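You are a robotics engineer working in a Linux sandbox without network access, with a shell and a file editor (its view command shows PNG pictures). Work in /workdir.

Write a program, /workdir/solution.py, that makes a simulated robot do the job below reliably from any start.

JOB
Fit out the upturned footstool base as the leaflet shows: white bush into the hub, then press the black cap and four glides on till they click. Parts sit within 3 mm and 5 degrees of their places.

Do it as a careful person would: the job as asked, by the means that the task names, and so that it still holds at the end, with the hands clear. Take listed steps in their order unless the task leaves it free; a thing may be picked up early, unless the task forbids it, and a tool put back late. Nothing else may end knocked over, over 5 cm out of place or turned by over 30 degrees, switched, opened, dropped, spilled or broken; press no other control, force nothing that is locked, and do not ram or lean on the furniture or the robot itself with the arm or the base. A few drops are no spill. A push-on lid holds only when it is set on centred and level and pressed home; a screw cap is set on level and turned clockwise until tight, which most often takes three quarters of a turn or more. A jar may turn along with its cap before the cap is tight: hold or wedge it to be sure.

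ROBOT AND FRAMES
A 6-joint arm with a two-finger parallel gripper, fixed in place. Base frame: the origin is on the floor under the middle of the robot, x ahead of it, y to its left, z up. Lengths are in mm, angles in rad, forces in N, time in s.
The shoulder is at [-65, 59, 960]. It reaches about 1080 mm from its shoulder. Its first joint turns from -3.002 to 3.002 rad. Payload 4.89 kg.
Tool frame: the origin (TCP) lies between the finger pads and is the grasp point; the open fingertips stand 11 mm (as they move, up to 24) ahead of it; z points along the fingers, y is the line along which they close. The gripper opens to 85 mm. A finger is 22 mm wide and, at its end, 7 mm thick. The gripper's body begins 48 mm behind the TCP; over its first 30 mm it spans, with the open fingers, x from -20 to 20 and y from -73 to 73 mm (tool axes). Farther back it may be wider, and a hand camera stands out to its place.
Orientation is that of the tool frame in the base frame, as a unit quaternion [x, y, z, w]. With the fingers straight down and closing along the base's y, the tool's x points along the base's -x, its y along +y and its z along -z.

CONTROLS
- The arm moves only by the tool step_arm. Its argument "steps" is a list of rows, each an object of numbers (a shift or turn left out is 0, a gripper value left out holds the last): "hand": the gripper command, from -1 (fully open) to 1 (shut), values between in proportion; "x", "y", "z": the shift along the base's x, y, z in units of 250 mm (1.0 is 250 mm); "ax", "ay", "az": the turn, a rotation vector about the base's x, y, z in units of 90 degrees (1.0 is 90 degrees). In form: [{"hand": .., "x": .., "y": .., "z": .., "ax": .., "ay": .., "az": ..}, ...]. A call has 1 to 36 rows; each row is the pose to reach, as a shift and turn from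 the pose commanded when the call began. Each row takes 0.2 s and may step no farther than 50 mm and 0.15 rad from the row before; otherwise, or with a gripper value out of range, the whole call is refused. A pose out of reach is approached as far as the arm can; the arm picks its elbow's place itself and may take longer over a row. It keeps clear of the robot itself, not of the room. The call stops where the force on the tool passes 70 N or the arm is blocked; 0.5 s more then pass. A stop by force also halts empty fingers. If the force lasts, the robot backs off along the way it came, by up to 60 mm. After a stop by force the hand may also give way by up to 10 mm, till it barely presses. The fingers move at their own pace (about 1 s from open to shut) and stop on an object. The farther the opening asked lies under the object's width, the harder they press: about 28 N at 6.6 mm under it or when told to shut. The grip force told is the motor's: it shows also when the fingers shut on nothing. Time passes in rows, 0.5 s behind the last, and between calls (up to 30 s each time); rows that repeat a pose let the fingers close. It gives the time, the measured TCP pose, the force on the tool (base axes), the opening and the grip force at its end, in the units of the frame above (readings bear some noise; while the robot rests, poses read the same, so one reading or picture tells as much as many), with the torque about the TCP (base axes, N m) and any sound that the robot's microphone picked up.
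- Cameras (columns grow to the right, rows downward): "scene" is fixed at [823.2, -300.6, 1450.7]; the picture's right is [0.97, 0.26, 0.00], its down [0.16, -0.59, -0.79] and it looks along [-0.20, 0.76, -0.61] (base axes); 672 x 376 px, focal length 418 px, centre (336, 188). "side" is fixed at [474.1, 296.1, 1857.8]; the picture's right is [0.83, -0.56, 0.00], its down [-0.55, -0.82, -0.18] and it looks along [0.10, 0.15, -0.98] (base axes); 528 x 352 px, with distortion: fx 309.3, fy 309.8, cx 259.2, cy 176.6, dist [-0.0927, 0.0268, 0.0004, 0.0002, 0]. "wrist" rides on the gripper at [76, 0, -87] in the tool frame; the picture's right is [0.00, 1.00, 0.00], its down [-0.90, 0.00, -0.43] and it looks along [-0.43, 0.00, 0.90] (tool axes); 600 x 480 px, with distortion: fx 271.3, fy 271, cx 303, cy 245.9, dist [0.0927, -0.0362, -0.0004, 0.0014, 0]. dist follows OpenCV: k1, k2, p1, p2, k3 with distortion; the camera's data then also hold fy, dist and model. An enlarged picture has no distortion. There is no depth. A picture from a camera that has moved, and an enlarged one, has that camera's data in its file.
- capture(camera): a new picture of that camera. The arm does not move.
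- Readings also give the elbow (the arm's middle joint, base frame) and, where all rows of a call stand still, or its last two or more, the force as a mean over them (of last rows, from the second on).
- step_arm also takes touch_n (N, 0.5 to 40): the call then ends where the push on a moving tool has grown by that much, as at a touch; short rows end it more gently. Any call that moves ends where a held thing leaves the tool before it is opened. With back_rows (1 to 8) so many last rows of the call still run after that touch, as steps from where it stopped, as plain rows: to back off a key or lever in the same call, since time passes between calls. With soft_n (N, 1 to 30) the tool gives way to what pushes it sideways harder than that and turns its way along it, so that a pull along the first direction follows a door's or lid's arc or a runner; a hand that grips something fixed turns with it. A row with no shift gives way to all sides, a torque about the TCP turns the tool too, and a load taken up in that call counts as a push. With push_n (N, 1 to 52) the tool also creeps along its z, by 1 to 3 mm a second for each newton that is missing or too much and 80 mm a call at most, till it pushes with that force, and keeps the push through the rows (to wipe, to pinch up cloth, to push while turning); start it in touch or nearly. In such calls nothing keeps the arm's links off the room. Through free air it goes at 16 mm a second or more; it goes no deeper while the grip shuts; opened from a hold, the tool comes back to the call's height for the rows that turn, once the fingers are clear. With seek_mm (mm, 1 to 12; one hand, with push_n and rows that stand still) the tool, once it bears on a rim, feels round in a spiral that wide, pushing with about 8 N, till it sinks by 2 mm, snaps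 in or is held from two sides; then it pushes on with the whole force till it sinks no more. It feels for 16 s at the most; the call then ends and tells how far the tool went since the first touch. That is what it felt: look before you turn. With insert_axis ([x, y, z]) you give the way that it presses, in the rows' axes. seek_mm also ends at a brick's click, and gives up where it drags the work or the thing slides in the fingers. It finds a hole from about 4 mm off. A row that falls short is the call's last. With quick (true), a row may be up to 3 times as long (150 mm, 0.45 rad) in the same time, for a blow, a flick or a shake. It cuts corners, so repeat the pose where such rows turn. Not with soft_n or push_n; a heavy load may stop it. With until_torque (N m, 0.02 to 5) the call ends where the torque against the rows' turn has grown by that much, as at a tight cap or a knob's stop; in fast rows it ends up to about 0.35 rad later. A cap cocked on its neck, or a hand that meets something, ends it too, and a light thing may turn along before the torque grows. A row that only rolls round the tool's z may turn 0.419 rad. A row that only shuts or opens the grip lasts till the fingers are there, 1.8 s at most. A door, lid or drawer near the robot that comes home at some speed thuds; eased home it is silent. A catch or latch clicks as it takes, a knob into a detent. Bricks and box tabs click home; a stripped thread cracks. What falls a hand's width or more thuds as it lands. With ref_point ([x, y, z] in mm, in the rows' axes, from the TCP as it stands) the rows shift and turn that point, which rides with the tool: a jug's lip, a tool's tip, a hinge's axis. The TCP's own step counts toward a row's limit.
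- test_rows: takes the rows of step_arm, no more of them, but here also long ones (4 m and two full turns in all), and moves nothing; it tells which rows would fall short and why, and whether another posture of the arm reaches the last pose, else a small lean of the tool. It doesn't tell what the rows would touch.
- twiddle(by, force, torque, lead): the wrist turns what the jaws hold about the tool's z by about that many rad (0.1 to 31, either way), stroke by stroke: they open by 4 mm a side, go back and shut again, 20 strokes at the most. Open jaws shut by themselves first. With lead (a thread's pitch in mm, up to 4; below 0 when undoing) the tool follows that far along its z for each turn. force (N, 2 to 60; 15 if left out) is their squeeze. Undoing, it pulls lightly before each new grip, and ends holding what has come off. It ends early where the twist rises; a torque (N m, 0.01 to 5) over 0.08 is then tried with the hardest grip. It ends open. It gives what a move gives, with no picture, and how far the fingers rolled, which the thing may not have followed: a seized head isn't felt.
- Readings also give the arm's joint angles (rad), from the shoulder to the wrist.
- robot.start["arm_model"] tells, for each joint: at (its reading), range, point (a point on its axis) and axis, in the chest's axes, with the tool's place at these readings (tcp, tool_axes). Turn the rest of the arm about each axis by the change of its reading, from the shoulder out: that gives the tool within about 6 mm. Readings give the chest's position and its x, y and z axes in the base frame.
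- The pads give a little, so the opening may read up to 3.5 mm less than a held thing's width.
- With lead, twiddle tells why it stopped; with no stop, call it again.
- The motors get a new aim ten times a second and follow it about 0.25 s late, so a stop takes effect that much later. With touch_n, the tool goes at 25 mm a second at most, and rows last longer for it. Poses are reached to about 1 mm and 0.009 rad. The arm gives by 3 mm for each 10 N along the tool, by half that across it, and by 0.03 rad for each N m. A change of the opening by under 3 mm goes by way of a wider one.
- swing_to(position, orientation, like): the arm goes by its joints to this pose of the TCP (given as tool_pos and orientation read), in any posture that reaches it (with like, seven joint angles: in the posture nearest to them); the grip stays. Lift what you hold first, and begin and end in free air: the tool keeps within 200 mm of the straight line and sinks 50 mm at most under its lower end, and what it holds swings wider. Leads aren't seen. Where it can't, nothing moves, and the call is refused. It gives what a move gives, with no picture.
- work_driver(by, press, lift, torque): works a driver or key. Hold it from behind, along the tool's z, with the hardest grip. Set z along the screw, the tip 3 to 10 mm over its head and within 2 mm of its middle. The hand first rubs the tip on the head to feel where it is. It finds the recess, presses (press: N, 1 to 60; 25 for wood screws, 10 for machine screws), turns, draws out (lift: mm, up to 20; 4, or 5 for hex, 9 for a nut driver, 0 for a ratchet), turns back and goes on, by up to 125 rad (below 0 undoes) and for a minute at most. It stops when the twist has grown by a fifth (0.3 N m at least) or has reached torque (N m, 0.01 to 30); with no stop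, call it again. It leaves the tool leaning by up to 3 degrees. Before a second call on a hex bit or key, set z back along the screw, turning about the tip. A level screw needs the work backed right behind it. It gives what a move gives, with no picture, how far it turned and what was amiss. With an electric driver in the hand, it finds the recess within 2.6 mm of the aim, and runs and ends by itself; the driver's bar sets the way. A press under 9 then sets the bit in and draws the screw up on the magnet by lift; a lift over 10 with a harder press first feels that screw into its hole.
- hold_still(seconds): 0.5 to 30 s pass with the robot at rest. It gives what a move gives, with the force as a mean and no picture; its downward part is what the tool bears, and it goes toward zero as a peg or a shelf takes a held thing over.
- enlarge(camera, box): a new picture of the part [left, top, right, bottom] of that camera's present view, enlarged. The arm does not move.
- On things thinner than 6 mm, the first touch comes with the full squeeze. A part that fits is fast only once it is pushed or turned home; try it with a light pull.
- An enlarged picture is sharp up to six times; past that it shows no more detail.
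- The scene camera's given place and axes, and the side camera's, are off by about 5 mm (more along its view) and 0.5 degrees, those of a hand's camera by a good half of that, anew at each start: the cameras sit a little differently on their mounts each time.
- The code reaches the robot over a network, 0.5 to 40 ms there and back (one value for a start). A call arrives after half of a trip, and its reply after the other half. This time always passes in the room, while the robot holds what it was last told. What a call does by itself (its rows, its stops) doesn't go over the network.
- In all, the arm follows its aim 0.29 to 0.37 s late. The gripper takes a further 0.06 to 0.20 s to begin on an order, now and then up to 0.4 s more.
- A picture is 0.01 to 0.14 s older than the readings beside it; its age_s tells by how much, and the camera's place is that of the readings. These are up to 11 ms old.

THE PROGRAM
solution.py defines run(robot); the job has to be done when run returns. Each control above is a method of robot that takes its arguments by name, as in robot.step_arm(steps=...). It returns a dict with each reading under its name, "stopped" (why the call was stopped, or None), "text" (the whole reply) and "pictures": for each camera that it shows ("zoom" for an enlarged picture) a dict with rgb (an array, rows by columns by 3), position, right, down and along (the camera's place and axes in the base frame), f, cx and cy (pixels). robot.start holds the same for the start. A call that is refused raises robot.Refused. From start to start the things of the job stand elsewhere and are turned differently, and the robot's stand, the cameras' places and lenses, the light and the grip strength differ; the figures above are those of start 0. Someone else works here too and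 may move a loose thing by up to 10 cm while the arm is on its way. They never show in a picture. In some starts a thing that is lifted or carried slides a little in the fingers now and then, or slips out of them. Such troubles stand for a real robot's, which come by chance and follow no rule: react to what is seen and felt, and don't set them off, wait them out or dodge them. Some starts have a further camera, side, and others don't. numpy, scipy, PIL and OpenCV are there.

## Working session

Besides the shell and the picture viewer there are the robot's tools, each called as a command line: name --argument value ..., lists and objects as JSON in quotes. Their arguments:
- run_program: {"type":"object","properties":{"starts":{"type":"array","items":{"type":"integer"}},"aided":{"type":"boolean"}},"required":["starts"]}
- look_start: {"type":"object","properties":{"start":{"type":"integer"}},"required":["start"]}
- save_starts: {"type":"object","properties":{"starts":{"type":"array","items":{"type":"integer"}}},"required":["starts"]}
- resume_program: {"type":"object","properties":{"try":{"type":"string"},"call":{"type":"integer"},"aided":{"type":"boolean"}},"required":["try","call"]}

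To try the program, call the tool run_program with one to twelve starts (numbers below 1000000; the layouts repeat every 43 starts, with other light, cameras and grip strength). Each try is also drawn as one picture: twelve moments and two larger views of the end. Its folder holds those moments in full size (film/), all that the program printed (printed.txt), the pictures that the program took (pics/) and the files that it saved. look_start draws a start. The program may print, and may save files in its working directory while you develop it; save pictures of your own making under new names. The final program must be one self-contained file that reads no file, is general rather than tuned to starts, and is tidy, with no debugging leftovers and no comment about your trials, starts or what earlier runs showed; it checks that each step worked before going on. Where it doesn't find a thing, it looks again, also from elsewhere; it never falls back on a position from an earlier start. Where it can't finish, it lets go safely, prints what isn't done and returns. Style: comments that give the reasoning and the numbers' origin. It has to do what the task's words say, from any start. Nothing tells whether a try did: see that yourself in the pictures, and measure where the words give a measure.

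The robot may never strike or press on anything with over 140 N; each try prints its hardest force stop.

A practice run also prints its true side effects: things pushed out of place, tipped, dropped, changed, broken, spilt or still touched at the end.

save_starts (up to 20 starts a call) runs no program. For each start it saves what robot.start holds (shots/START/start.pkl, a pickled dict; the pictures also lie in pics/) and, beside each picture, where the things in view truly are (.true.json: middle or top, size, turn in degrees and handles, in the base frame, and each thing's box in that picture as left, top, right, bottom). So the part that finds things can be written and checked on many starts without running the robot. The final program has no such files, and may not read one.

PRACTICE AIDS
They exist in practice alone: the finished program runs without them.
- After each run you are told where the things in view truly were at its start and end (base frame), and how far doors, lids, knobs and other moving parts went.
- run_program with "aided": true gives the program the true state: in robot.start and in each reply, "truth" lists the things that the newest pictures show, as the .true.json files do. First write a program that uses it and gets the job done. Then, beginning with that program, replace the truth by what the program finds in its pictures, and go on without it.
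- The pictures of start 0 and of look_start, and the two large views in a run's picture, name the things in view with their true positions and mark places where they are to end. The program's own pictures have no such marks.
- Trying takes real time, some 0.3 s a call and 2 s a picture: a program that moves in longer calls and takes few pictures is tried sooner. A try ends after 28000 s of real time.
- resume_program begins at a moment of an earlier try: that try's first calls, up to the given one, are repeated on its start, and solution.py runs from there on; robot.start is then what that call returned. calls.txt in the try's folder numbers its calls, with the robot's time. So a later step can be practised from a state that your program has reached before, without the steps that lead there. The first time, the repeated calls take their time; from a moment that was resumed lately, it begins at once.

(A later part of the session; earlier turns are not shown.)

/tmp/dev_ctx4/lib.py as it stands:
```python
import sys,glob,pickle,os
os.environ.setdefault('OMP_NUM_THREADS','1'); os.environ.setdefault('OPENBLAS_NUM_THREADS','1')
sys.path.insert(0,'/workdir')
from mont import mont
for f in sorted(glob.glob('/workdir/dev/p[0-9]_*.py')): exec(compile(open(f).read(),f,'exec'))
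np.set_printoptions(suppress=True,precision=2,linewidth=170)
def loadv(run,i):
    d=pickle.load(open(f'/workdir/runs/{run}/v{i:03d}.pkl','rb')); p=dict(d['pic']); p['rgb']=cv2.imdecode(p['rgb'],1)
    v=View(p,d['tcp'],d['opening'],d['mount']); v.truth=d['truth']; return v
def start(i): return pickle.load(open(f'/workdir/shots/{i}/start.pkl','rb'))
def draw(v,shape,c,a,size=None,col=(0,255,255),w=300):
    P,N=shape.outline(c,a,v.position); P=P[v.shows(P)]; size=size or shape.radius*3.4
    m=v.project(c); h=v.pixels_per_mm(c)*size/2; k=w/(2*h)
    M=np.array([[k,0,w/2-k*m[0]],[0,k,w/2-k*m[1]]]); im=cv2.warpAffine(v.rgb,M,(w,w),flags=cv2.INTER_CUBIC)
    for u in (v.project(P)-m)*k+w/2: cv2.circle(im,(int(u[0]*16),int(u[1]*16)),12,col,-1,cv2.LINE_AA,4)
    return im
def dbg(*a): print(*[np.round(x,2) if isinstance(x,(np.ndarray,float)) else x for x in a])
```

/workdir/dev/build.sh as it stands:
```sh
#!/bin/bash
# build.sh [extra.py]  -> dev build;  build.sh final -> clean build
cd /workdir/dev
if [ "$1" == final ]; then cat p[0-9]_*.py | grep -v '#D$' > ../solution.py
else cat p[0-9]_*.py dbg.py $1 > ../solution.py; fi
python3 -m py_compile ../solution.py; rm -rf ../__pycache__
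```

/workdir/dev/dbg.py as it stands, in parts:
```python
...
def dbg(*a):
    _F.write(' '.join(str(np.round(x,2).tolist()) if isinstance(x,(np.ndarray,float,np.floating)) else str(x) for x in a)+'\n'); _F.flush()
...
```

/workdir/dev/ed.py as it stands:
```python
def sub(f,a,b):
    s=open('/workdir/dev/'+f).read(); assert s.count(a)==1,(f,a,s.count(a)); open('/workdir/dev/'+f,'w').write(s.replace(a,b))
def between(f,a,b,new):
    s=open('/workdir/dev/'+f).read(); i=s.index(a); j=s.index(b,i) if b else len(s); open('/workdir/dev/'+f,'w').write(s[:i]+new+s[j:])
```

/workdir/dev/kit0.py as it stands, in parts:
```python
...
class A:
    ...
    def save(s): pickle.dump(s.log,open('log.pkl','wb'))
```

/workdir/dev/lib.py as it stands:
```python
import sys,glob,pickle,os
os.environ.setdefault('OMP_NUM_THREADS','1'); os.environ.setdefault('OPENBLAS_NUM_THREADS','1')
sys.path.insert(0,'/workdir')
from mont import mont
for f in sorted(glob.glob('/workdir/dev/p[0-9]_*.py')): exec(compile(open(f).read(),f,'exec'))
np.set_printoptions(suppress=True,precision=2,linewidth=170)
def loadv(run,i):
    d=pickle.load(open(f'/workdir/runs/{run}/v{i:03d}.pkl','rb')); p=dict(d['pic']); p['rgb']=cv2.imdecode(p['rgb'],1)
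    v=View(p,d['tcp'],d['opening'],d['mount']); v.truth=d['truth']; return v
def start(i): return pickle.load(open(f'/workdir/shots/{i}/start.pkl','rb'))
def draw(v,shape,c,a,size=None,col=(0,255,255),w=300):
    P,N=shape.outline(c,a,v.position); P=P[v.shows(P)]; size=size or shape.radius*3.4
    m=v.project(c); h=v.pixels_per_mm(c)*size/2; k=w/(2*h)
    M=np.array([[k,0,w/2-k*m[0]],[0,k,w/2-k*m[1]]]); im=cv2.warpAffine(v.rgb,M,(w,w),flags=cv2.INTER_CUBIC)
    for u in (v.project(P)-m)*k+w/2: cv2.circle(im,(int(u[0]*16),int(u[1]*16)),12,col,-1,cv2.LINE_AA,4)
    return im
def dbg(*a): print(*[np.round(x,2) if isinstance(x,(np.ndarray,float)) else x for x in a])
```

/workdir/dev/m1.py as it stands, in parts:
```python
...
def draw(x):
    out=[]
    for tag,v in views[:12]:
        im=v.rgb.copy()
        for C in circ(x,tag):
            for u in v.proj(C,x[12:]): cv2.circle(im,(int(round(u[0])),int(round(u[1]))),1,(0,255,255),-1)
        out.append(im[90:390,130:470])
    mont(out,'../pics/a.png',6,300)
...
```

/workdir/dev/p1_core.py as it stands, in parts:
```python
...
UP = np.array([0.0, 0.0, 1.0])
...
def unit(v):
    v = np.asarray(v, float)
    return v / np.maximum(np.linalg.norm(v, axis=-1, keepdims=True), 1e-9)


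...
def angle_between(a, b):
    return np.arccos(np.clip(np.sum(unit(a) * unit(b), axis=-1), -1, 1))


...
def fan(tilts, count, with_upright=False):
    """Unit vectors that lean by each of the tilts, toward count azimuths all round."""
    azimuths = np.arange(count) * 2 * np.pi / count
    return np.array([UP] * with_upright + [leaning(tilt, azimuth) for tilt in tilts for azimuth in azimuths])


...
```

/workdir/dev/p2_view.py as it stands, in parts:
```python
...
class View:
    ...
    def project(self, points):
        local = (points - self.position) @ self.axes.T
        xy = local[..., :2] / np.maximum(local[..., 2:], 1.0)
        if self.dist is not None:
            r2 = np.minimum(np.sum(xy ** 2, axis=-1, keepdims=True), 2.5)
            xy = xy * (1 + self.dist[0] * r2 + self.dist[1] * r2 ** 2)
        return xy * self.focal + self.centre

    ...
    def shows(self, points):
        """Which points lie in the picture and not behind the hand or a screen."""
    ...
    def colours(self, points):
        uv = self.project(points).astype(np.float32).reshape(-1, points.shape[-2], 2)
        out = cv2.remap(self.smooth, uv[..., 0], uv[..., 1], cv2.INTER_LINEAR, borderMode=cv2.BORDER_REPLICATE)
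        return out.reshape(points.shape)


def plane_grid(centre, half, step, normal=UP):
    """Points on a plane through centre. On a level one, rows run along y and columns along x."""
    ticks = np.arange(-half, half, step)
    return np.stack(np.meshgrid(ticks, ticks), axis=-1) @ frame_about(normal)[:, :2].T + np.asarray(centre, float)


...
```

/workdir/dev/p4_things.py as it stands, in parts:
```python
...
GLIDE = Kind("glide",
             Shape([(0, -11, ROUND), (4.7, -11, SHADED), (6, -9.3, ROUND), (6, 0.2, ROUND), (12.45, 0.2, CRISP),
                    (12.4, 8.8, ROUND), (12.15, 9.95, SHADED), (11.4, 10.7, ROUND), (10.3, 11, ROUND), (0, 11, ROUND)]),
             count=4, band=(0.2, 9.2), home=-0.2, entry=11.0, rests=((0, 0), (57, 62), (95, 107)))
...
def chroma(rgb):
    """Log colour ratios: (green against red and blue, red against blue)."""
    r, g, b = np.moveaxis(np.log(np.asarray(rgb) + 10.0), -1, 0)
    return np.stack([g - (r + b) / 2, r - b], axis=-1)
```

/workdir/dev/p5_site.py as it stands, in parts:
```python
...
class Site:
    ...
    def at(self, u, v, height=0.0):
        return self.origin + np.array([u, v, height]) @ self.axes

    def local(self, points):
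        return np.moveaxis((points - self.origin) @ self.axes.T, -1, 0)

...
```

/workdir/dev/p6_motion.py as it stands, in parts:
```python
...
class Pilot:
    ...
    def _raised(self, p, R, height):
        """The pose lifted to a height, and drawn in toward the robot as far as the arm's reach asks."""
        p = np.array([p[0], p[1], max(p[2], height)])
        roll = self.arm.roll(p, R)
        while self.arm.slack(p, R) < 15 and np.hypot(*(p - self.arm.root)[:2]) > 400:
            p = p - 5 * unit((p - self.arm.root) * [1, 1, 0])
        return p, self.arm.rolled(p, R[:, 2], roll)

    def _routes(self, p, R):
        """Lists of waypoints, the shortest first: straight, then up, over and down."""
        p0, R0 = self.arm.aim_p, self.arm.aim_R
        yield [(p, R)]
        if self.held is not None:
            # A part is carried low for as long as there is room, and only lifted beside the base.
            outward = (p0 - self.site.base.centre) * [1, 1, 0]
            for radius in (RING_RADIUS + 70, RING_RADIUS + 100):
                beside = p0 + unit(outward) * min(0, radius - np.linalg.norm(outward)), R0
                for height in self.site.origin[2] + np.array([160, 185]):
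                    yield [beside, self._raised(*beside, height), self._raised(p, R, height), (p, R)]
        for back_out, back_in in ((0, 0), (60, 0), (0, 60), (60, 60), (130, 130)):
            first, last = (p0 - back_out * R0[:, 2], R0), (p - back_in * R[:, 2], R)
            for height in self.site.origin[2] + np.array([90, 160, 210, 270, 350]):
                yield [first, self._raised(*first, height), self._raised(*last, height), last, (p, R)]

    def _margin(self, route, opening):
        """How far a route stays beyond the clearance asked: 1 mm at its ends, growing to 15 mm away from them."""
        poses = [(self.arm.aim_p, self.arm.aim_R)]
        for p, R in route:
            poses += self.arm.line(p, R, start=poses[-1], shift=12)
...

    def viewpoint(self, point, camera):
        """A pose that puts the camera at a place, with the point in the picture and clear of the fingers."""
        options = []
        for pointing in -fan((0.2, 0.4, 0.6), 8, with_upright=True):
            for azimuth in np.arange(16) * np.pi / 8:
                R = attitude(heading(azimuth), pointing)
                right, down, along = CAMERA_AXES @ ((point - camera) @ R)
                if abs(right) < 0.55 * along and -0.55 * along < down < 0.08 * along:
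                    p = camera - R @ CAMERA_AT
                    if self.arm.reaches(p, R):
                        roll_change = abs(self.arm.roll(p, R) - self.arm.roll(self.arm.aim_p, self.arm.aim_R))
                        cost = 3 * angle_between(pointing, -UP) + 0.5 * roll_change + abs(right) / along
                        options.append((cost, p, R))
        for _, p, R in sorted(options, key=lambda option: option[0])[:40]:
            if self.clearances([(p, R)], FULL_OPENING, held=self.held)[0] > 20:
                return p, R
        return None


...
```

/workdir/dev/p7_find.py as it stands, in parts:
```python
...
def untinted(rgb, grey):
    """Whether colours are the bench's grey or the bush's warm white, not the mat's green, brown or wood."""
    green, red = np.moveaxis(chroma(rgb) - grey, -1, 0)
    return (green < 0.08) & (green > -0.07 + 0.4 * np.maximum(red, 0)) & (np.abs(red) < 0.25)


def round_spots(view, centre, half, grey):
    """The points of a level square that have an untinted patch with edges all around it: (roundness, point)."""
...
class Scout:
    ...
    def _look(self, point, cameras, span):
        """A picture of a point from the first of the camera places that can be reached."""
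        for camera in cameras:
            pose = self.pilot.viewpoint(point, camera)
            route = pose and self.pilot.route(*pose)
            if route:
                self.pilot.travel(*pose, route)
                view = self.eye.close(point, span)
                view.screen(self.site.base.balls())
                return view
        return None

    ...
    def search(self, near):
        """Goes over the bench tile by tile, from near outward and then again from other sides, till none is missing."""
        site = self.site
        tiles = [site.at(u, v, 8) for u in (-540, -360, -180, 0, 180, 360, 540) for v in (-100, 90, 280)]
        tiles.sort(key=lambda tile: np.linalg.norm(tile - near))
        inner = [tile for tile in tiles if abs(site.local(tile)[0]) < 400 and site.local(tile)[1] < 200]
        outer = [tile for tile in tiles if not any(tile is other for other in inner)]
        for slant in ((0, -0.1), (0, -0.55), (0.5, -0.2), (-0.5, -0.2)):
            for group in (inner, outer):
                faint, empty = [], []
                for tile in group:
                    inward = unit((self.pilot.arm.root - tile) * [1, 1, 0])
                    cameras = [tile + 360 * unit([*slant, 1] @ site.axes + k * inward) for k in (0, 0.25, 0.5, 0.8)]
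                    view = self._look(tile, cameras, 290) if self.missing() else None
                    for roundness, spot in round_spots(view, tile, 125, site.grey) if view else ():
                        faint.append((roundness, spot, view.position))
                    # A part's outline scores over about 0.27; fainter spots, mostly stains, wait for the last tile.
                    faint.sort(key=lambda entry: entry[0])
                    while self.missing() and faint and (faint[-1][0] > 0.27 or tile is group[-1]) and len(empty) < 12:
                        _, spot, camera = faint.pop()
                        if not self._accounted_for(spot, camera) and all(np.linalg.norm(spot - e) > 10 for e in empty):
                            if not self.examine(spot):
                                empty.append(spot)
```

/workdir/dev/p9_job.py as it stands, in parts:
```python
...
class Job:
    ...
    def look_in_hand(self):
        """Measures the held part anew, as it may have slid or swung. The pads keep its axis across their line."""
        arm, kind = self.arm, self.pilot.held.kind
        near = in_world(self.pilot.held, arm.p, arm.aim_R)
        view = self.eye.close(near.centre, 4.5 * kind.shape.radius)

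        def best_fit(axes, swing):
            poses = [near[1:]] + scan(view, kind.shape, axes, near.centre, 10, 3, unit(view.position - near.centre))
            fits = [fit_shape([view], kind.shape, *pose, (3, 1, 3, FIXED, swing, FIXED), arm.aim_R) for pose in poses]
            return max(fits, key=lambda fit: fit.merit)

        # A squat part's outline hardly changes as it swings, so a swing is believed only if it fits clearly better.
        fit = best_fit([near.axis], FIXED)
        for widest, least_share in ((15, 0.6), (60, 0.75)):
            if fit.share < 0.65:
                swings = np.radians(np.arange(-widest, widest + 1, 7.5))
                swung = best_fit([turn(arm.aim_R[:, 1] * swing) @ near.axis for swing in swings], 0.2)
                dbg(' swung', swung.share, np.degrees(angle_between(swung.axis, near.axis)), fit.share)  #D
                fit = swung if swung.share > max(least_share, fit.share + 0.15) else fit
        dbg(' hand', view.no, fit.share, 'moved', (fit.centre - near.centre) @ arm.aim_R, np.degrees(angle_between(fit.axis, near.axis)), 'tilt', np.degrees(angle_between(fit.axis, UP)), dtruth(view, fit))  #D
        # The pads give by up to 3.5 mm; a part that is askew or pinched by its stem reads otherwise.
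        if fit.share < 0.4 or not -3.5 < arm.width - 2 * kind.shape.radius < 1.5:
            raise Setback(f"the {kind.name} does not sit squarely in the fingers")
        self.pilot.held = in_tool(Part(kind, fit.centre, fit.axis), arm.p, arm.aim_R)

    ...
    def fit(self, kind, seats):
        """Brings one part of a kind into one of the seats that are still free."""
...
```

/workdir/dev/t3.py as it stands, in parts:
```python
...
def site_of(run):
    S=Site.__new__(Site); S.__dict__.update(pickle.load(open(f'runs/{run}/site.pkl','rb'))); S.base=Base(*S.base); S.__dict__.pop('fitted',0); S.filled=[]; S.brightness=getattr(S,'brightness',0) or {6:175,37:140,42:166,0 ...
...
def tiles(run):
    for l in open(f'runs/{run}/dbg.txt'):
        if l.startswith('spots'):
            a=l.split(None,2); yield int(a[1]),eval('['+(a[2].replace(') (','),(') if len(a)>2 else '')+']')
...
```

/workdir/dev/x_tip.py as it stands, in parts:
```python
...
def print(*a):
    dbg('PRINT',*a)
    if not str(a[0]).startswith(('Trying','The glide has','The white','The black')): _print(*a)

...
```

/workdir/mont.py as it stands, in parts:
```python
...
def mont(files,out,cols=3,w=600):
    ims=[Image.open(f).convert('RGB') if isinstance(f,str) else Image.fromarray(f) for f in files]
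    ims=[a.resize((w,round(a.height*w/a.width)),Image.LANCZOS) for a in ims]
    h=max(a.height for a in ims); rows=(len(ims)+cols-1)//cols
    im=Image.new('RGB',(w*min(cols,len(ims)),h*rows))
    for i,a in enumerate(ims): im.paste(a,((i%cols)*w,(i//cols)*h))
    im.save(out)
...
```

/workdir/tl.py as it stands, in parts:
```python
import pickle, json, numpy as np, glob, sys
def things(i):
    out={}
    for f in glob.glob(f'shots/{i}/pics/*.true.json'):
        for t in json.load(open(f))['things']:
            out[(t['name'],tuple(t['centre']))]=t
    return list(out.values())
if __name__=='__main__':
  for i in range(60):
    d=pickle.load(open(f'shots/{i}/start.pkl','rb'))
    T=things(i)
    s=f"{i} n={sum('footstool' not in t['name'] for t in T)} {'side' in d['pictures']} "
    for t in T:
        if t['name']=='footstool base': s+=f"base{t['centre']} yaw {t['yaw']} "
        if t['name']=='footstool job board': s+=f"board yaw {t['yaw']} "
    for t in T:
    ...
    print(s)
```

run_program --starts '[47,50,56,48,53]' --aided true

```text
start 47: the program ran to its end; ended at 388 s after 310 calls; force stops 0; side effects: none; picture: runs/028_start47/film.png
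truly, at the start (base frame, mm): white hub bush middle [553.0, 529.0, 763.0], turned -178.0 degrees; black post cap middle [882.0, 162.0, 758.0], turned 30.0 degrees; grey foot glide middle [486.0, 474.0, 762.0], turned 16.0 degrees; grey foot glide middle [356.0, 462.0, 762.0], turned 134.0 degrees; grey foot glide middle [802.0, 112.0, 762.0], turned 69.0 degrees; grey foot glide middle [791.0, 170.0, 762.0], turned 180.0 degrees; footstool base middle [629.0, 304.0, 799.0], turned -45.0 degrees
truly, at the end (base frame, mm): white hub bush middle [629.0, 304.0, 822.0], turned 164.0 degrees; black post cap middle [629.0, 304.0, 841.0], turned 45.0 degrees; grey foot glide middle [629.0, 441.0, 847.0], turned 1.0 degrees; grey foot glide middle [492.0, 304.0, 847.0], turned 104.0 degrees; grey foot glide middle [629.0, 167.0, 847.0], turned 70.0 degrees; grey foot glide middle [766.0, 304.0, 847.0], turned -165.0 degrees; footstool base middle [629.0, 304.0, 799.0], turned -45.0 degrees; footstool job board middle [629.0, 304.0, 753.0], turned -45.0 degrees
The bush, the cap and the four glides are fitted.

start 50: the program ran to its end; ended at 381 s after 296 calls; force stops 0; side effects: none; picture: runs/028_start50/film.png
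truly, at the start (base frame, mm): white hub bush middle [564.0, 559.0, 763.0], turned 161.0 degrees; black post cap middle [891.0, 291.0, 758.0], turned -35.0 degrees; grey foot glide middle [480.0, 433.0, 762.0], turned 139.0 degrees; grey foot glide middle [518.0, 619.0, 762.0], turned -176.0 degrees; grey foot glide middle [739.0, 117.0, 762.0], turned -169.0 degrees; grey foot glide middle [956.0, 283.0, 762.0], turned 140.0 degrees
truly, at the end (base frame, mm): white hub bush middle [700.0, 375.0, 822.0], turned 146.0 degrees; black post cap middle [700.0, 375.0, 841.0], turned -28.0 degrees; grey foot glide middle [563.0, 375.0, 847.0], turned 131.0 degrees; grey foot glide middle [700.0, 512.0, 847.0], turned 170.0 degrees; grey foot glide middle [700.0, 238.0, 847.0], turned -161.0 degrees; grey foot glide middle [837.0, 375.0, 847.0], turned 143.0 degrees; footstool base middle [700.0, 375.0, 799.0], turned -45.0 degrees; footstool job board middle [700.0, 375.0, 753.0], turned -45.0 degrees; footstool leaflet middle [934.0, 579.0, 873.0], turned -42.0 degrees
The bush, the cap and the four glides are fitted.

start 56: the program ran to its end; ended at 791 s after 553 calls; force stops 0; side effects: none; picture: runs/028_start56/film.png
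truly, at the start (base frame, mm): white hub bush middle [483.0, 761.0, 757.0], turned -154.0 degrees; black post cap middle [694.0, 205.0, 758.0], turned -130.0 degrees; grey foot glide middle [571.0, 740.0, 762.0], turned 158.0 degrees; grey foot glide middle [350.0, 497.0, 762.0], turned -121.0 degrees; grey foot glide middle [739.0, 301.0, 762.0], turned -127.0 degrees; grey foot glide middle [934.0, 358.0, 762.0], turned 160.0 degrees; footstool base middle [629.0, 445.0, 799.0], turned -45.0 degrees; footstool job board middle [629.0, 445.0, 753.0], turned -45.0 degrees
truly, at the end (base frame, mm): white hub bush middle [630.0, 446.0, 822.0], turned 135.0 degrees; black post cap middle [629.0, 446.0, 841.0], turned -100.0 degrees; grey foot glide middle [629.0, 583.0, 847.0], turned 150.0 degrees; grey foot glide middle [492.0, 446.0, 847.0], turned -136.0 degrees; grey foot glide middle [629.0, 309.0, 847.0], turned -121.0 degrees; grey foot glide middle [766.0, 446.0, 847.0], turned 173.0 degrees; footstool base middle [629.0, 446.0, 799.0], turned -45.0 degrees; footstool job board middle [629.0, 445.0, 753.0], turned -45.0 degrees
Trying again: the black cap was not gripped
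Trying again: there is no clear way for the arm
Trying again: there is no clear way for the arm
The bush, the cap and the four glides are fitted.

start 48: the program ran to its end; ended at 418 s after 314 calls; force stops 0; side effects: none; picture: runs/028_start48/film.png
truly, at the start (base frame, mm): white hub bush middle [488.0, 648.0, 763.0], turned 95.0 degrees; black post cap middle [822.0, 323.0, 758.0], turned -10.0 degrees; grey foot glide middle [392.0, 682.0, 762.0], turned 18.0 degrees; grey foot glide middle [454.0, 716.0, 762.0], turned -31.0 degrees; grey foot glide middle [703.0, 310.0, 762.0], turned 144.0 degrees; grey foot glide middle [723.0, 174.0, 762.0], turned -58.0 degrees; footstool base middle [559.0, 445.0, 799.0], turned -45.0 degrees
truly, at the end (base frame, mm): white hub bush middle [559.0, 446.0, 822.0], turned 105.0 degrees; black post cap middle [559.0, 446.0, 841.0], turned 5.0 degrees; grey foot glide middle [559.0, 583.0, 847.0], turned 3.0 degrees; grey foot glide middle [422.0, 446.0, 847.0], turned -42.0 degrees; grey foot glide middle [696.0, 446.0, 847.0], turned 161.0 degrees; grey foot glide middle [559.0, 309.0, 847.0], turned -43.0 degrees; footstool base middle [559.0, 446.0, 799.0], turned -45.0 degrees; footstool job board middle [559.0, 445.0, 753.0], turned -45.0 degrees; footstool leaflet middle [751.0, 678.0, 873.0], turned -47.0 degrees
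Trying again: the white bush was not gripped
The bush, the cap and the four glides are fitted.

start 53: the program ran to its end; ended at 433 s after 325 calls; force stops 0; side effects: none; picture: runs/028_start53/film.png
truly, at the start (base frame, mm): white hub bush middle [339.0, 583.0, 763.0], turned 14.0 degrees; black post cap middle [914.0, 383.0, 758.0], turned 115.0 degrees; grey foot glide middle [366.0, 475.0, 762.0], turned 164.0 degrees; grey foot glide middle [442.0, 638.0, 763.0], turned -155.0 degrees; grey foot glide middle [769.0, 206.0, 762.0], turned 91.0 degrees; grey foot glide middle [825.0, 233.0, 762.0], turned 48.0 degrees
truly, at the end (base frame, mm): white hub bush middle [629.0, 445.0, 822.0], turned -15.0 degrees; black post cap middle [629.0, 445.0, 841.0], turned 124.0 degrees; grey foot glide middle [492.0, 445.0, 847.0], turned 150.0 degrees; grey foot glide middle [629.0, 582.0, 847.0], turned -161.0 degrees; grey foot glide middle [766.0, 445.0, 847.0], turned 107.0 degrees; grey foot glide middle [629.0, 308.0, 847.0], turned 60.0 degrees; footstool base middle [629.0, 445.0, 799.0], turned -45.0 degrees; footstool job board middle [629.0, 445.0, 753.0], turned -45.0 degrees; footstool leaflet middle [825.0, 715.0, 873.0], turned -52.0 degrees
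The bush, the cap and the four glides are fitted.
```

```bash
cd /workdir; grep -v -E '^(spots| insp)' runs/028_start56/dbg.txt | cut -c1-175 | head -75; echo; grep -v -E '^(spots| insp)' runs/028_start48/dbg.txt | grep -B5 -A3 SETB | cut -c1-175
```

```text
calib 16 [1.64, -2.1, -2.47] [0.19, -0.06, -0.37] [629.58, 445.6, 751.0] 0.1 0.08 0.19
site [628.58, 446.6, 751.0] [0.71, -0.71, 0.0] [213.6, -0.06, -108.0, 312.0]
   both glide [350.16, 497.43, 762.6] 1.19 0.96 87.0 TRUE glide d=[0.2, 0.4, 0.6] tilt 0
   both white bush [483.41, 761.48, 756.2] 70.29 0.84 238.0 TRUE  bush d=[0.4, 0.5, -0.8] tilt 70
   both black cap [694.63, 205.53, 757.79] 0.24 0.84 91.5 TRUE t cap d=[0.6, 0.5, -0.2] tilt 0
   both glide [739.48, 300.85, 762.47] 0.85 0.93 77.5 TRUE glide d=[0.5, -0.1, 0.5] tilt 0
   both glide [934.3, 359.13, 762.53] 2.12 0.95 86.0 TRUE glide d=[0.3, 1.1, 0.5] tilt 0
   both
   both
   both
   both
   both
   both
   both
   both
   both
   both white bush [483.32, 761.32, 756.34] 70.25 0.8 216.5 TRUE  bush d=[0.3, 0.3, -0.7] tilt 70
   both white bush [861.95, 476.17, 753.88] 72.64 0.39 -81.5 TRUE glide d=[-72.0, 118.2, -8.1] tilt 0
   both glide [741.84, 634.24, 749.66] 63.06 0.27 -48.5 TRUE glide d=[170.8, -105.8, -12.3] tilt 0
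   both
   both
   both
   both white bush [931.1, 404.07, 755.44] 66.13 0.46 -29.0 TRUE glide d=[-2.9, 46.1, -6.6] tilt 0
   both glide [960.3, 379.08, 751.4] 116.71 0.33 -63.5 TRUE glide d=[26.3, 21.1, -10.6] tilt 0
   both
   both
   both
   both glide [358.16, 458.21, 760.16] 86.28 0.39 -25.0 TRUE glide d=[8.2, -38.8, -1.8] tilt 0
   both glide [570.92, 740.72, 761.9] 2.56 0.88 69.0 TRUE glide d=[-0.1, 0.7, -0.1] tilt 0
PICK white bush [483.41, 761.48, 757.18] tilt 70.29 lean 2.79 cam 0.05 held [6.93, 0.0, 19.36] [-0.92, 0.0, -0.38] 56.0
 pre 107 0.74 [0.82, -0.37, -0.32] TRUE  bush d=[1.2, 0.1, -0.1] tilt 70
 at True [-0.83, 0.26, 0.84] [0.0, 0.4, 0.2] None
 grip 38.4 [0.11, -0.12, 0.31] 38.7
 hand 108 0.76 moved [0.65, -0.53, 0.84] 0.0 tilt 70.29 TRUE  bush d=[0.3, 0.4, -0.4] tilt 70
PUT [480.08, 665.8, 768.2] tilt 69.0 lean 1.5
 down [-0.21, 0.17, -0.63] [-0.2, 0.9, 0.2] stopped in row 9: the force on
   both white bush [479.86, 666.77, 767.0] 69.47 0.87 242.5 TRUE  bush d=[0.9, 0.8, -1.0] tilt 69
PICK white bush [479.86, 666.77, 768.08] tilt 69.47 lean 39.47 cam 0.64 held [3.75, 0.0, 22.99] [-0.5, 0.0, -0.87] 56.0
 pre 111 0.81 [-0.19, -0.09, -0.02] TRUE  bush d=[0.7, 0.7, 0.1] tilt 69
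 at True [-0.28, -0.43, -0.7] [-0.1, -0.2, 0.4] None
 grip 38.2 [0.13, -0.01, -0.18] 38.9
 hand 112 0.79 moved [-1.17, -0.4, 1.78] 0.0 tilt 69.47 TRUE  bush d=[0.6, -0.0, -1.2] tilt 70
 seat 113 4 0.86 [0.16, 0.35, 0.0]
 hand 114 0.89 moved [0.41, -0.07, -0.23] 0.0 tilt 0.0 TRUE  bush d=[0.9, 1.3, -0.2] tilt 0
 hand 115 0.88 moved [-0.37, -0.06, -0.2] 0.0 tilt 0.0 TRUE  bush d=[0.5, 0.6, -0.3] tilt 0
 in short -21.26 off [0.09, 0.86, -0.16] [-0.3, -0.3, 1.0] None 0
 touch [-0.64, 0.55, 0.07] [0.4, 0.3, 0.5] stopped in row 17: the force o 0
 press 14 [-0.34, 0.65, 0.07] [0.5, 0.0, 1.3] stopped in row 5: the force on 0
PICK black cap [694.63, 205.53, 758.0] tilt 0.0 lean 0.0 cam -0.0 held [0.0, 0.0, 18.81] [0.0, 0.0, -1.0] 47.9
 pre 116 0.91 [0.05, -0.19, 0.0] TRUE t cap d=[0.7, 0.3, 0.0] tilt 0
 at True [-0.4, 0.07, -0.19] [0.0, -0.5, -0.1] None
 grip 0.0 [0.11, -0.17, -0.11] 31.1
   both black cap [643.02, 284.65, 757.69] 0.9 0.89 99.0 TRUE t cap d=[0.0, 0.6, -0.3] tilt 0
SETBACK the black cap was not gripped
PICK black cap [643.02, 284.65, 758.0] tilt 0.0 lean 0.0 cam -0.0 held [-7.5, 0.0, 18.81] [0.0, 0.0, -1.0] 47.9
 pre 121 0.98 [0.21, -0.03, -0.03] TRUE t cap d=[0.2, 0.6, -0.0] tilt 0
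 at True [0.15, 0.52, -0.19] [-0.9, -0.1, -0.4] None
 grip 31.5 [-0.1, -0.14, 0.05] 38.7
 hand 122 0.89 moved [0.14, -0.35, -0.56] 0.0 tilt 0.0 TRUE t cap d=[0.3, 0.8, -0.8] tilt 0
SETBACK there is no clear way for the arm
 hand 123 0.94 moved [0.01, -0.0, 0.0] 0.0 tilt 0.0 TRUE t cap d=[0.3, 0.8, -0.8] tilt 0
SETBACK there is no clear way for the arm
PUT [663.93, 255.68, 758.0] tilt 0.0 lean 0.0
 down [0.42, -0.07, -0.55] [0.5, -1.0, 0.4] None
base again [629.58, 445.6, 751.0] [0.0, 0.0, 0.0] -0.1
   both black cap [664.21, 255.64, 757.74] 0.38 0.85 93.5 TRUE t cap d=[0.2, -0.4, -0.3] tilt 0
PICK black cap [664.21, 255.64, 758.0] tilt 0.0 lean 0.0 cam -0.0 held [0.0, 0.0, 18.81] [0.0, 0.0, -1.0] 47.9
 pre 127 0.94 [0.02, -0.17, -0.08] TRUE t cap d=[0.2, -0.5, -0.1] tilt 0
 at True [0.21, 0.26, -0.09] [-0.4, -1.0, 0.6] None
 grip 31.5 [-0.14, -0.08, 0.36] 39.4
 hand 128 0.9 moved [-0.25, -0.36, 0.31] 0.0 tilt 0.0 TRUE t cap d=[0.5, -0.0, -0.6] tilt 0
 seat 129 4 0.83 [0.23, 0.11, 0.0]
 hand 130 0.84 moved [-0.03, -0.1, 0.16] 0.0 tilt 0.0 TRUE t cap d=[0.9, 0.2, -0.9] tilt 0
 hand 131 0.87 moved [-0.06, -0.38, 0.18] 0.0 tilt 0.0 TRUE t cap d=[0.7, 0.9, -0.7] tilt 0
 in short -2.56 off [0.23, 0.14, 0.74] [0.3, -0.4, 0.6] None 0

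PICK white bush [487.99, 648.29, 763.15] tilt 0.0 lean 0.0 cam -0.0 held [0.0, 0.0, 23.99] [0.0, 0.0, -1.0] 56.0
 pre 44 0.97 [-0.58, -0.34, -0.3] TRUE  bush d=[-0.6, -0.1, -0.1] tilt 0
 at True [-0.24, 0.46, 0.35] [-0.1, -0.2, 0.7] None
 grip 0.0 [-0.07, 0.02, -0.07] 13.0
   both white bush [421.01, 590.79, 762.89] 0.52 0.99 289.0 TRUE  bush d=[-1.0, -0.2, -0.1] tilt 0
SETBACK the white bush was not gripped
PICK white bush [421.01, 590.79, 763.15] tilt 0.0 lean 0.0 cam -0.0 held [0.0, 0.0, 23.99] [0.0, 0.0, -1.0] 56.0
 pre 49 0.96 [0.24, 0.07, -0.05] TRUE  bush d=[-0.8, -0.1, 0.1] tilt 0
 at True [-0.23, -0.08, -0.25] [-0.5, 1.1, 0.2] None
```

```bash
cd /workdir; python3 - <<'E'
import re,numpy as np
for l in open('runs/028_start56/dbg.txt'):
    if l.startswith('spots'):
        a=l.split(None,2); sp=eval('['+(a[2].replace(') (','),(') if len(a)>2 else '')+']')
        n=[(g,r) for g,r in sp if np.hypot(g[0]-571,g[1]-740)<25]
        print('spots',a[1],len(sp),n,end=' | ')
    m=re.match(r' insp (\[.*?\]) (\d+)',l)
    if m and np.hypot(*(np.array(eval(m[1]))[:2]-[571,740]))<30: print('\n',l.strip()[:170])
    if l.startswith('PICK'): break
E
```

```text
spots 23 6 [] | spots 24 6 [] | spots 27 9 [] | spots 30 2 [] | spots 31 4 [] | spots 32 5 [] | spots 33 10 [] | spots 38 9 [] | spots 41 10 [] | spots 42 6 [] | spots 63 10 [] | spots 66 8 [] | spots 67 4 [] | spots 68 12 [] | spots 69 6 [] | spots 70 39 [] | spots 71 47 [] | spots 72 14 [] | spots 73 2 [] | spots 74 9 [] | spots 75 15 [] | spots 96 9 [] | spots 97 8 [] | spots 104 9 [([560.0, 737.0], 0.37)] | 
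 insp [559.66, 736.79, 759.0] 105 ('glide', 0.88, 36, 3) ('glide', 0.73, 22, 51) ('glide', 0.71, 19, 47)

 insp [571.34, 740.77, 761.24] 106 ('glide', 0.92, 38, 0) ('glide', 0.71, 27, 179) ('glide', 0.77, 26, 44)
```

```bash
cd /workdir/dev; cat > t17.py <<'E'
from t3 import *
run='028_start56'; S=site_of(run); c=np.array([571,740,762.]); ims=[]
print(S.local(c))
for no in (23,24,27,30,31,32,33,38,41,42,96,97,104):
    v=loadv(run,no)
    if v.shows(c[None])[0]:
        print(no,S.local(v.position),v.project(c)); ims.append(draw(v,GLIDE.shape,c+[0,0,0],UP,w=260,size=110,col=(0,255,255)))
        g=plane_grid(c,13,1.0); print('  untinted',untinted(v.colours(g),S.grey).mean(), chroma(v.colours(g)[13,13])-S.grey)
        round_spots(v,S.at(-180,90,8),125,S.grey)
mont(ims,'pics/a.png',5,260)
E
python3 t17.py | cut -c1-250
```

```text
[-248.18  166.75   11.  ]
27 [-362.64   55.33  366.92] [332.39 442.91]
  untinted 0.8357988165680473 [-0.01 -0.01]Traceback (most recent call last):
  File "/workdir/dev/t17.py", line 9, in <module>
    round_spots(v,S.at(-180,90,8),125,S.grey)
    ~~~~~~~~~~~^^^^^^^^^^^^^^^^^^^^^^^^^^^^^^
  File "/workdir/dev/p7_find.py", line 53, in round_spots
    dbg('spots', view.no, *[(np.round(g[:2]).tolist(), round(float(r), 2)) for g, r in zip(grid[peaks], roundness[peaks])])  #D
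                 ^^^^^^^
AttributeError: 'View' object has no attribute 'no'
```

View /workdir/pics/a.png

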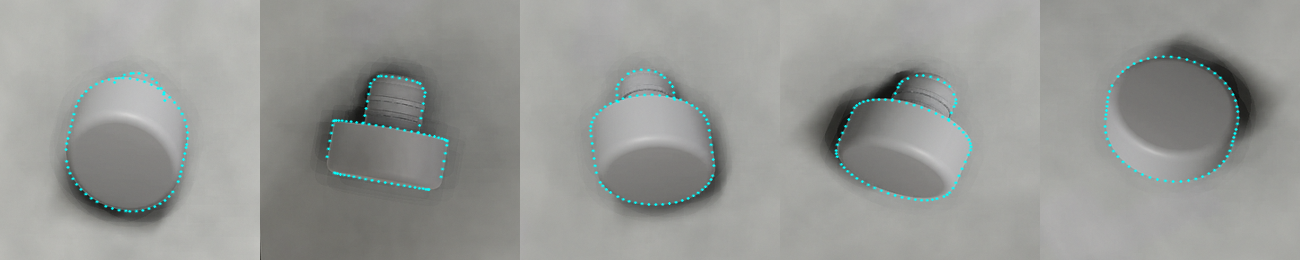

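```bash
cd /workdir/dev; sed -i 's/    v=loadv(run,no)$/    v=loadv(run,no); v.no=no/; s/        round_spots(v,S.at(-180,90,8),125,S.grey)/        round_spots(v,c-[0,0,3],20,S.grey)/' t17.py; python3 t17.py | cut -c1-250
```

```text
[-248.18  166.75   11.  ]
27 [-362.64   55.33  366.92] [332.39 442.91]
  untinted 0.8357988165680473 [-0.01 -0.01]
spots 27 ([577.0, 740.0], 0.59)
104 [-357.8   -85.94  324.62] [38.94 97.67]
  untinted 0.8875739644970414 [-0.   -0.01]
spots 104 ([560.0, 737.0], 0.36) ([582.0, 745.0], 0.39)
```

View /workdir/pics/a.png

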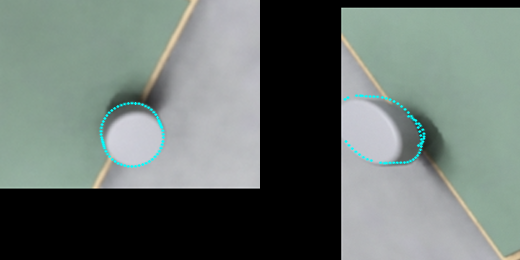

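```bash
cd /workdir/dev; cat > t18.py <<'E'
from t3 import *
run=sys.argv[1]; S=site_of(run); ims=[]
U,Vv=np.meshgrid(np.arange(-600,600,2.),np.arange(380,-220,-2.)); G=S.origin+np.stack([U,Vv,0*U+8],-1)@S.axes
T=[S.at(u, v, 8) for u in (-540, -360, -180, 0, 180, 360, 540) for v in (-100, 90, 280)]
cov=np.zeros(U.shape); raw=[]
for no,sp in list(tiles(run))[:10]:
    v=loadv(run,no); d=np.array([np.linalg.norm(v.project(t)-v.size/2) if ((t-v.position)@v.axes[2])>0 else 1e9 for t in T]); 
    t=min(T,key=lambda t:angle_between(v.position-t,unit([0,-.1,1]@S.axes)))
    m=v.shows(G)&(np.abs(G-t).max(-1)<=125); cov+=m
    print(no,S.local(t).round(),S.local(v.position).round(),v.project(t).round(),round(v.opening)); raw.append(v.rgb)
im=np.uint8(np.clip(cov,0,3)*80); im=np.dstack([im]*3); cv2.rectangle(im,(145,105),(455,275),(0,255,0))
from PIL import Image
top=np.hstack([cv2.resize(r,(240,192)) for r in raw[:5]]); bot=np.hstack([cv2.resize(r,(240,192)) for r in raw[5:10]])
Image.fromarray(np.vstack([top,bot,np.hstack([im,im*0])])).save('pics/a.png')
E
python3 t18.py 028_start56
```

```text
23 [-360. -100.    8.] [-360. -139.  366.] [298. 235.] 85
24 [-180. -100.    8.] [-181. -139.  368.] [298. 237.] 85
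27 [-360.   90.    8.] [-363.   55.  367.] [301. 234.] 85
30 [-180.   90.    8.] [-183.   57.  367.] [302. 194.] 85
31 [   0. -100.    8.] [  -3. -133.  367.] [302. 198.] 85
32 [ 0. 90.  8.] [ -2.  56. 367.] [302. 195.] 85
33 [ 180. -100.    8.] [ 177. -134.  367.] [302. 193.] 85
38 [180.  90.   8.] [178.  57. 367.] [303. 195.] 85
41 [ 360. -100.    8.] [ 358. -132.  368.] [302. 199.] 85
42 [360.  90.   8.] [360.  58. 368.] [296. 236.] 85
```

View /workdir/pics/a.png

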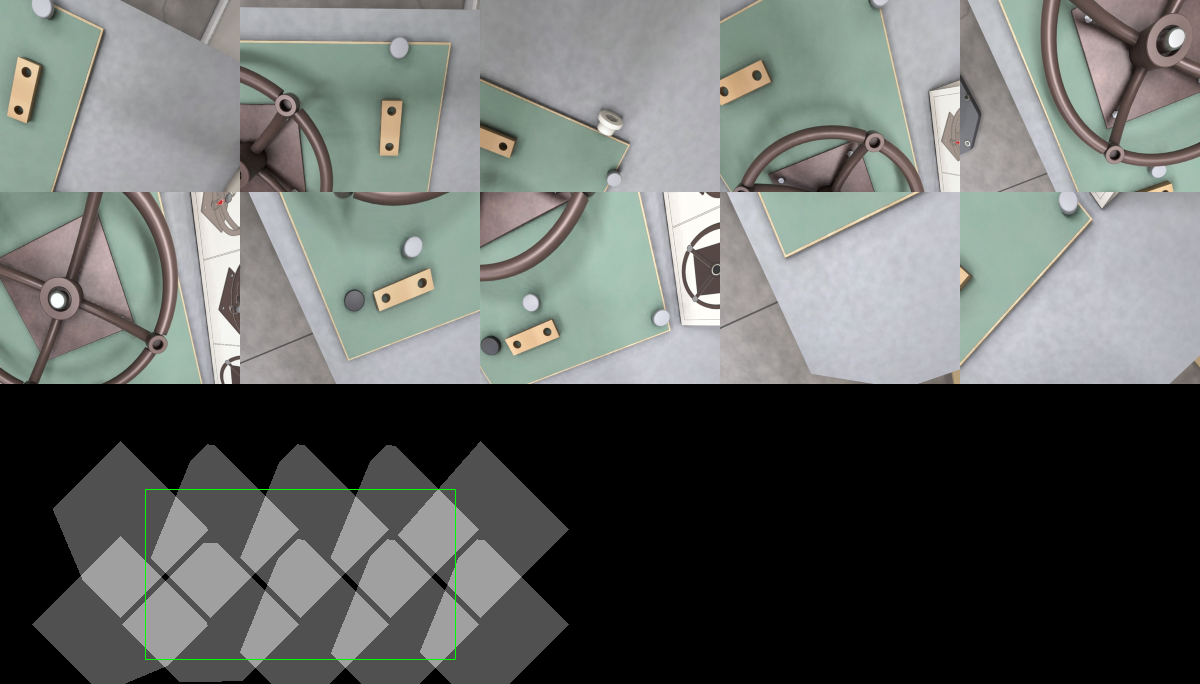

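```bash
cd /workdir; grep -v -E '^(spots| insp)' runs/026_start4/dbg.txt | grep -B9 -A8 'SETBACK the glide has swung' | cut -c1-175
```

```text
 pre 68 0.96 [0.07, 0.09, 0.04] TRUE glide d=[-0.7, 0.2, 0.6] tilt 0
 at True [0.08, 0.29, -0.05] [-0.2, -0.1, -0.6] None
 grip 24.9 [0.0, 0.09, -0.05] 44.1
 hand 69 0.81 moved [-0.67, 0.19, -0.19] 0.0 tilt 0.0 TRUE glide d=[-0.3, 0.4, -0.3] tilt 1
 seat 70 1 0.92 [-0.36, 0.3, 0.0]
 swung 0.68 2.04 0.65
 swung 0.84 41.75 0.65
 hand 71 0.84 moved [-1.97, -0.06, -2.71] 41.75 tilt 41.75 TRUE glide d=[1.5, 0.2, 2.9] tilt 1
PRINT Trying again: the glide has swung in the fingers
SETBACK the glide has swung in the fingers
 hand 72 0.87 moved [0.02, 0.04, 0.02] 0.0 tilt 41.75 TRUE glide d=[1.5, 0.2, 2.9] tilt 1
PUT [508.25, 551.69, 761.87] tilt 57.0 lean 15.25
 down [-0.36, 0.04, 4.4] [0.7, -0.1, -0.1] stopped in row 9: the force on
   both glide [497.68, 549.78, 761.82] 57.46 0.8 55.0 TRUE glide d=[-1.3, -0.2, 0.8] tilt 57
PICK glide [497.68, 549.78, 761.91] tilt 57.46 lean 34.96 cam 0.57 held [-1.2, 0.0, 21.35] [-0.38, 0.0, -0.92] 40.9
 pre 75 0.81 [-0.08, -0.37, -0.02] TRUE glide d=[-1.4, -0.6, 0.9] tilt 57
 at True [0.68, -0.72, -0.99] [-0.8, -0.7, -0.4] None
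 grip 24.7 [-0.05, 0.12, 0.18] 43.0
```

```bash
cd /workdir/dev; python3 - <<'E'
from ed import *
sub('p9_job.py','''        for widest, least_share in ((15, 0.6), (60, 0.75)):
            if fit.share < 0.65:
''','''        for widest, poor, least_share in ((15, 0.65, 0.6), (60, 0.45, 0.75)):
            if fit.share < poor:
''')
sub('p9_job.py','''        # A squat part's outline hardly changes as it swings, so a swing is believed only if it fits clearly better.
''','''        # A squat part's outline hardly changes as it swings, and a wide swing can mirror it. So a swing is believed
        # only if it fits clearly better, and a wide one only if nothing else fits.
''')
sub('p6_motion.py','''                yield [first, self._raised(*first, height), self._raised(*last, height), last, (p, R)]
''','''                yield [first, self._raised(*first, height), self._raised(*last, height), last, (p, R)]
        # From under the ring, the way up only begins after a step aside.
        for side in fan([np.pi / 2], 8) if self.held is not None else ():
            first, height = (p0 + 30 * side, R0), self.site.origin[2] + 185
            yield [first, self._raised(*first, height), self._raised(p, R, height), (p, R)]
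''')
between('p6_motion.py','    def viewpoint','        options = []','''    def viewpoint(self, point, camera, span):
        """A pose that puts the camera at a place, with span mm around a point in view and clear of the fingers."""
        half_angle = np.arctan(span / 2 / np.linalg.norm(point - camera))
''')
sub('p6_motion.py','''                        options.append((cost, p, R))
''','''                        cut_off = max(0, half_angle - np.arctan(down / along) - 0.72)      # the picture's top edge
                        options.append((cost + 8 * cut_off, p, R))
''')
sub('p7_find.py','self.pilot.viewpoint(point, camera)','self.pilot.viewpoint(point, camera, span)')
sub('p7_find.py','round_spots(view, tile, 125, site.grey)','round_spots(view, tile, 140, site.grey)')
sub('p7_find.py','cameras, 290)','cameras, 300)')
E
./build.sh; rm -f ../runs/028*/v*.pkl
```

```text
(no output)
```

run_program --starts '[56,47,41,35]' --aided true

```text
start 56: the program ran to its end; ended at 412 s after 312 calls; force stops 0; side effects: none; picture: runs/029_start56/film.png
truly, at the start (base frame, mm): white hub bush middle [483.0, 761.0, 757.0], turned -154.0 degrees; black post cap middle [694.0, 205.0, 758.0], turned -130.0 degrees; grey foot glide middle [571.0, 740.0, 762.0], turned 158.0 degrees; grey foot glide middle [350.0, 497.0, 762.0], turned -121.0 degrees; grey foot glide middle [739.0, 301.0, 762.0], turned -127.0 degrees; grey foot glide middle [934.0, 358.0, 762.0], turned 160.0 degrees; footstool base middle [629.0, 445.0, 799.0], turned -45.0 degrees; footstool job board middle [629.0, 445.0, 753.0], turned -45.0 degrees
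truly, at the end (base frame, mm): white hub bush middle [629.0, 446.0, 822.0], turned 139.0 degrees; black post cap middle [629.0, 445.0, 841.0], turned -115.0 degrees; grey foot glide middle [629.0, 582.0, 847.0], turned 150.0 degrees; grey foot glide middle [492.0, 445.0, 847.0], turned -140.0 degrees; grey foot glide middle [629.0, 308.0, 847.0], turned -117.0 degrees; grey foot glide middle [766.0, 445.0, 847.0], turned 175.0 degrees; footstool base middle [629.0, 445.0, 799.0], turned -45.0 degrees; footstool job board middle [629.0, 445.0, 753.0], turned -45.0 degrees
The bush, the cap and the four glides are fitted.

start 47: the program ran to its end; ended at 375 s after 296 calls; force stops 0; side effects: none; picture: runs/029_start47/film.png
truly, at the start (base frame, mm): white hub bush middle [553.0, 529.0, 763.0], turned -178.0 degrees; black post cap middle [882.0, 162.0, 758.0], turned 30.0 degrees; grey foot glide middle [486.0, 474.0, 762.0], turned 16.0 degrees; grey foot glide middle [356.0, 462.0, 762.0], turned 134.0 degrees; grey foot glide middle [802.0, 112.0, 762.0], turned 69.0 degrees; grey foot glide middle [791.0, 170.0, 762.0], turned 180.0 degrees; footstool base middle [629.0, 304.0, 799.0], turned -45.0 degrees
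truly, at the end (base frame, mm): white hub bush middle [630.0, 304.0, 822.0], turned 166.0 degrees; black post cap middle [629.0, 304.0, 841.0], turned 45.0 degrees; grey foot glide middle [629.0, 441.0, 847.0], turned 0.0 degrees; grey foot glide middle [492.0, 304.0, 847.0], turned 105.0 degrees; grey foot glide middle [629.0, 167.0, 847.0], turned 61.0 degrees; grey foot glide middle [766.0, 304.0, 847.0], turned -165.0 degrees; footstool base middle [629.0, 304.0, 799.0], turned -45.0 degrees; footstool job board middle [629.0, 304.0, 753.0], turned -45.0 degrees
The bush, the cap and the four glides are fitted.

start 41: the program ran to its end; ended at 397 s after 301 calls; force stops 0; side effects: none; picture: runs/029_start41/film.png
truly, at the start (base frame, mm): white hub bush middle [646.0, 553.0, 763.0], turned -57.0 degrees; black post cap middle [940.0, 255.0, 758.0], turned 41.0 degrees; grey foot glide middle [445.0, 412.0, 762.0], turned 101.0 degrees; grey foot glide middle [518.0, 551.0, 762.0], turned -126.0 degrees; grey foot glide middle [925.0, 124.0, 762.0], turned -28.0 degrees; grey foot glide middle [1002.0, 155.0, 751.0], turned -24.0 degrees
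truly, at the end (base frame, mm): white hub bush middle [700.0, 304.0, 822.0], turned -72.0 degrees; black post cap middle [700.0, 304.0, 841.0], turned 48.0 degrees; grey foot glide middle [563.0, 304.0, 847.0], turned 93.0 degrees; grey foot glide middle [700.0, 441.0, 847.0], turned -127.0 degrees; grey foot glide middle [837.0, 304.0, 847.0], turned -12.0 degrees; grey foot glide middle [700.0, 167.0, 847.0], turned -15.0 degrees; footstool base middle [700.0, 304.0, 799.0], turned -45.0 degrees; footstool job board middle [700.0, 304.0, 753.0], turned -45.0 degrees
The bush, the cap and the four glides are fitted.

start 35: the program ran to its end; ended at 403 s after 301 calls; force stops 0; side effects: none; picture: runs/029_start35/film.png
truly, at the start (base frame, mm): white hub bush middle [564.0, 750.0, 763.0], turned -61.0 degrees; black post cap middle [933.0, 366.0, 758.0], turned 13.0 degrees; grey foot glide middle [525.0, 624.0, 762.0], turned 110.0 degrees; grey foot glide middle [448.0, 647.0, 762.0], turned -160.0 degrees; grey foot glide middle [822.0, 389.0, 762.0], turned 144.0 degrees; grey foot glide middle [738.0, 198.0, 762.0], turned 130.0 degrees
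truly, at the end (base frame, mm): white hub bush middle [665.0, 481.0, 822.0], turned -84.0 degrees; black post cap middle [665.0, 481.0, 841.0], turned 21.0 degrees; grey foot glide middle [665.0, 618.0, 847.0], turned 110.0 degrees; grey foot glide middle [528.0, 481.0, 847.0], turned -167.0 degrees; grey foot glide middle [802.0, 481.0, 847.0], turned 146.0 degrees; grey foot glide middle [665.0, 344.0, 847.0], turned 148.0 degrees; footstool base middle [665.0, 481.0, 799.0], turned -45.0 degrees; footstool job board middle [665.0, 481.0, 753.0], turned -45.0 degrees
The bush, the cap and the four glides are fitted.
```

```bash
cd /workdir/dev; sed -i 's/<=125/<=140/' t18.py; python3 t18.py 029_start56 | cut -c1-70 | head -10; cp ../pics/a.png ../pics/b.png; python3 t18.py 029_start35 >/dev/null; python3 - <<'E'
from PIL import Image
a=Image.open('/workdir/pics/a.png').crop((0,384,600,684)); b=Image.open('/workdir/pics/b.png').crop((0,384,600,684))
c=Image.new('RGB',(1200,300)); c.paste(b,(0,0)); c.paste(a,(600,0)); c.save('/workdir/pics/a.png')
E
cd ..; for d in runs/029*; do grep -E '^ press' $d/dbg.txt | awk '{printf "%s/%s/%s ", $2,$5,$NF}'; echo; done
```

```text
23 [-360. -100.    8.] [-359. -139.  367.] [298. 235.] 85
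26 [-180. -100.    8.] [-180. -139.  368.] [298. 234.] 85
27 [-360.   90.    8.] [-358.   53.  368.] [303. 237.] 85
30 [-180.   90.    8.] [-178.   55.  369.] [297. 237.] 85
33 [  -0. -100.    8.] [   3. -133.  369.] [298. 238.] 85
34 [ 0. 90.  8.] [  2.  55. 369.] [298. 237.] 85
35 [ 180. -100.    8.] [ 183. -136.  369.] [300. 238.] 85
40 [180.  90.   8.] [183.  54. 368.] [298. 237.] 85
14/-0.61]/0 14/-0.45]/1 14/-0.33]/1 14/-0.25]/1 14/-0.15]/1 14/-0.35]/1 
14/0.44]/0 14/0.59]/1 14/0.69]/1 14/0.79]/1 14/0.49]/1 14/0.49]/1 
14/-0.24]/0 14/0.02]/1 14/0.12]/1 14/0.12]/1 14/-0.08]/1 14/0.02]/1 
14/-0.66]/0 14/-0.5]/1 14/-0.4]/1 14/-0.2]/1 14/-0.2]/1 14/-0.2]/1 Traceback (most recent call last):
  File "/workdir/dev/t18.py", line 14, in <module>
    Image.fromarray(np.vstack([top,bot,np.hstack([im,im*0])])).save('pics/a.png')
                    ~~~~~~~~~^^^^^^^^^^^^^^^^^^^^^^^^^^^^^^^^
    return _nx.concatenate(arrs, 0, dtype=dtype, casting=casting)
           ~~~~~~~~~~~~~~~^^^^^^^^^^^^^^^^^^^^^^^^^^^^^^^^^^^^^^^
ValueError: all the input array dimensions except for the concatenation axis must match exactly, but along dimension 1, the array at index 0 has size 1200 and the array at index 1 has size 720
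Traceback (most recent call last):
  File "/workdir/dev/t18.py", line 14, in <module>
    Image.fromarray(np.vstack([top,bot,np.hstack([im,im*0])])).save('pics/a.png')
                    ~~~~~~~~~^^^^^^^^^^^^^^^^^^^^^^^^^^^^^^^^
ValueError: all the input array dimensions except for the concatenation axis must match exactly, but along dimension 1, the array at index 0 has size 1200 and the array at index 1 has size 720
```

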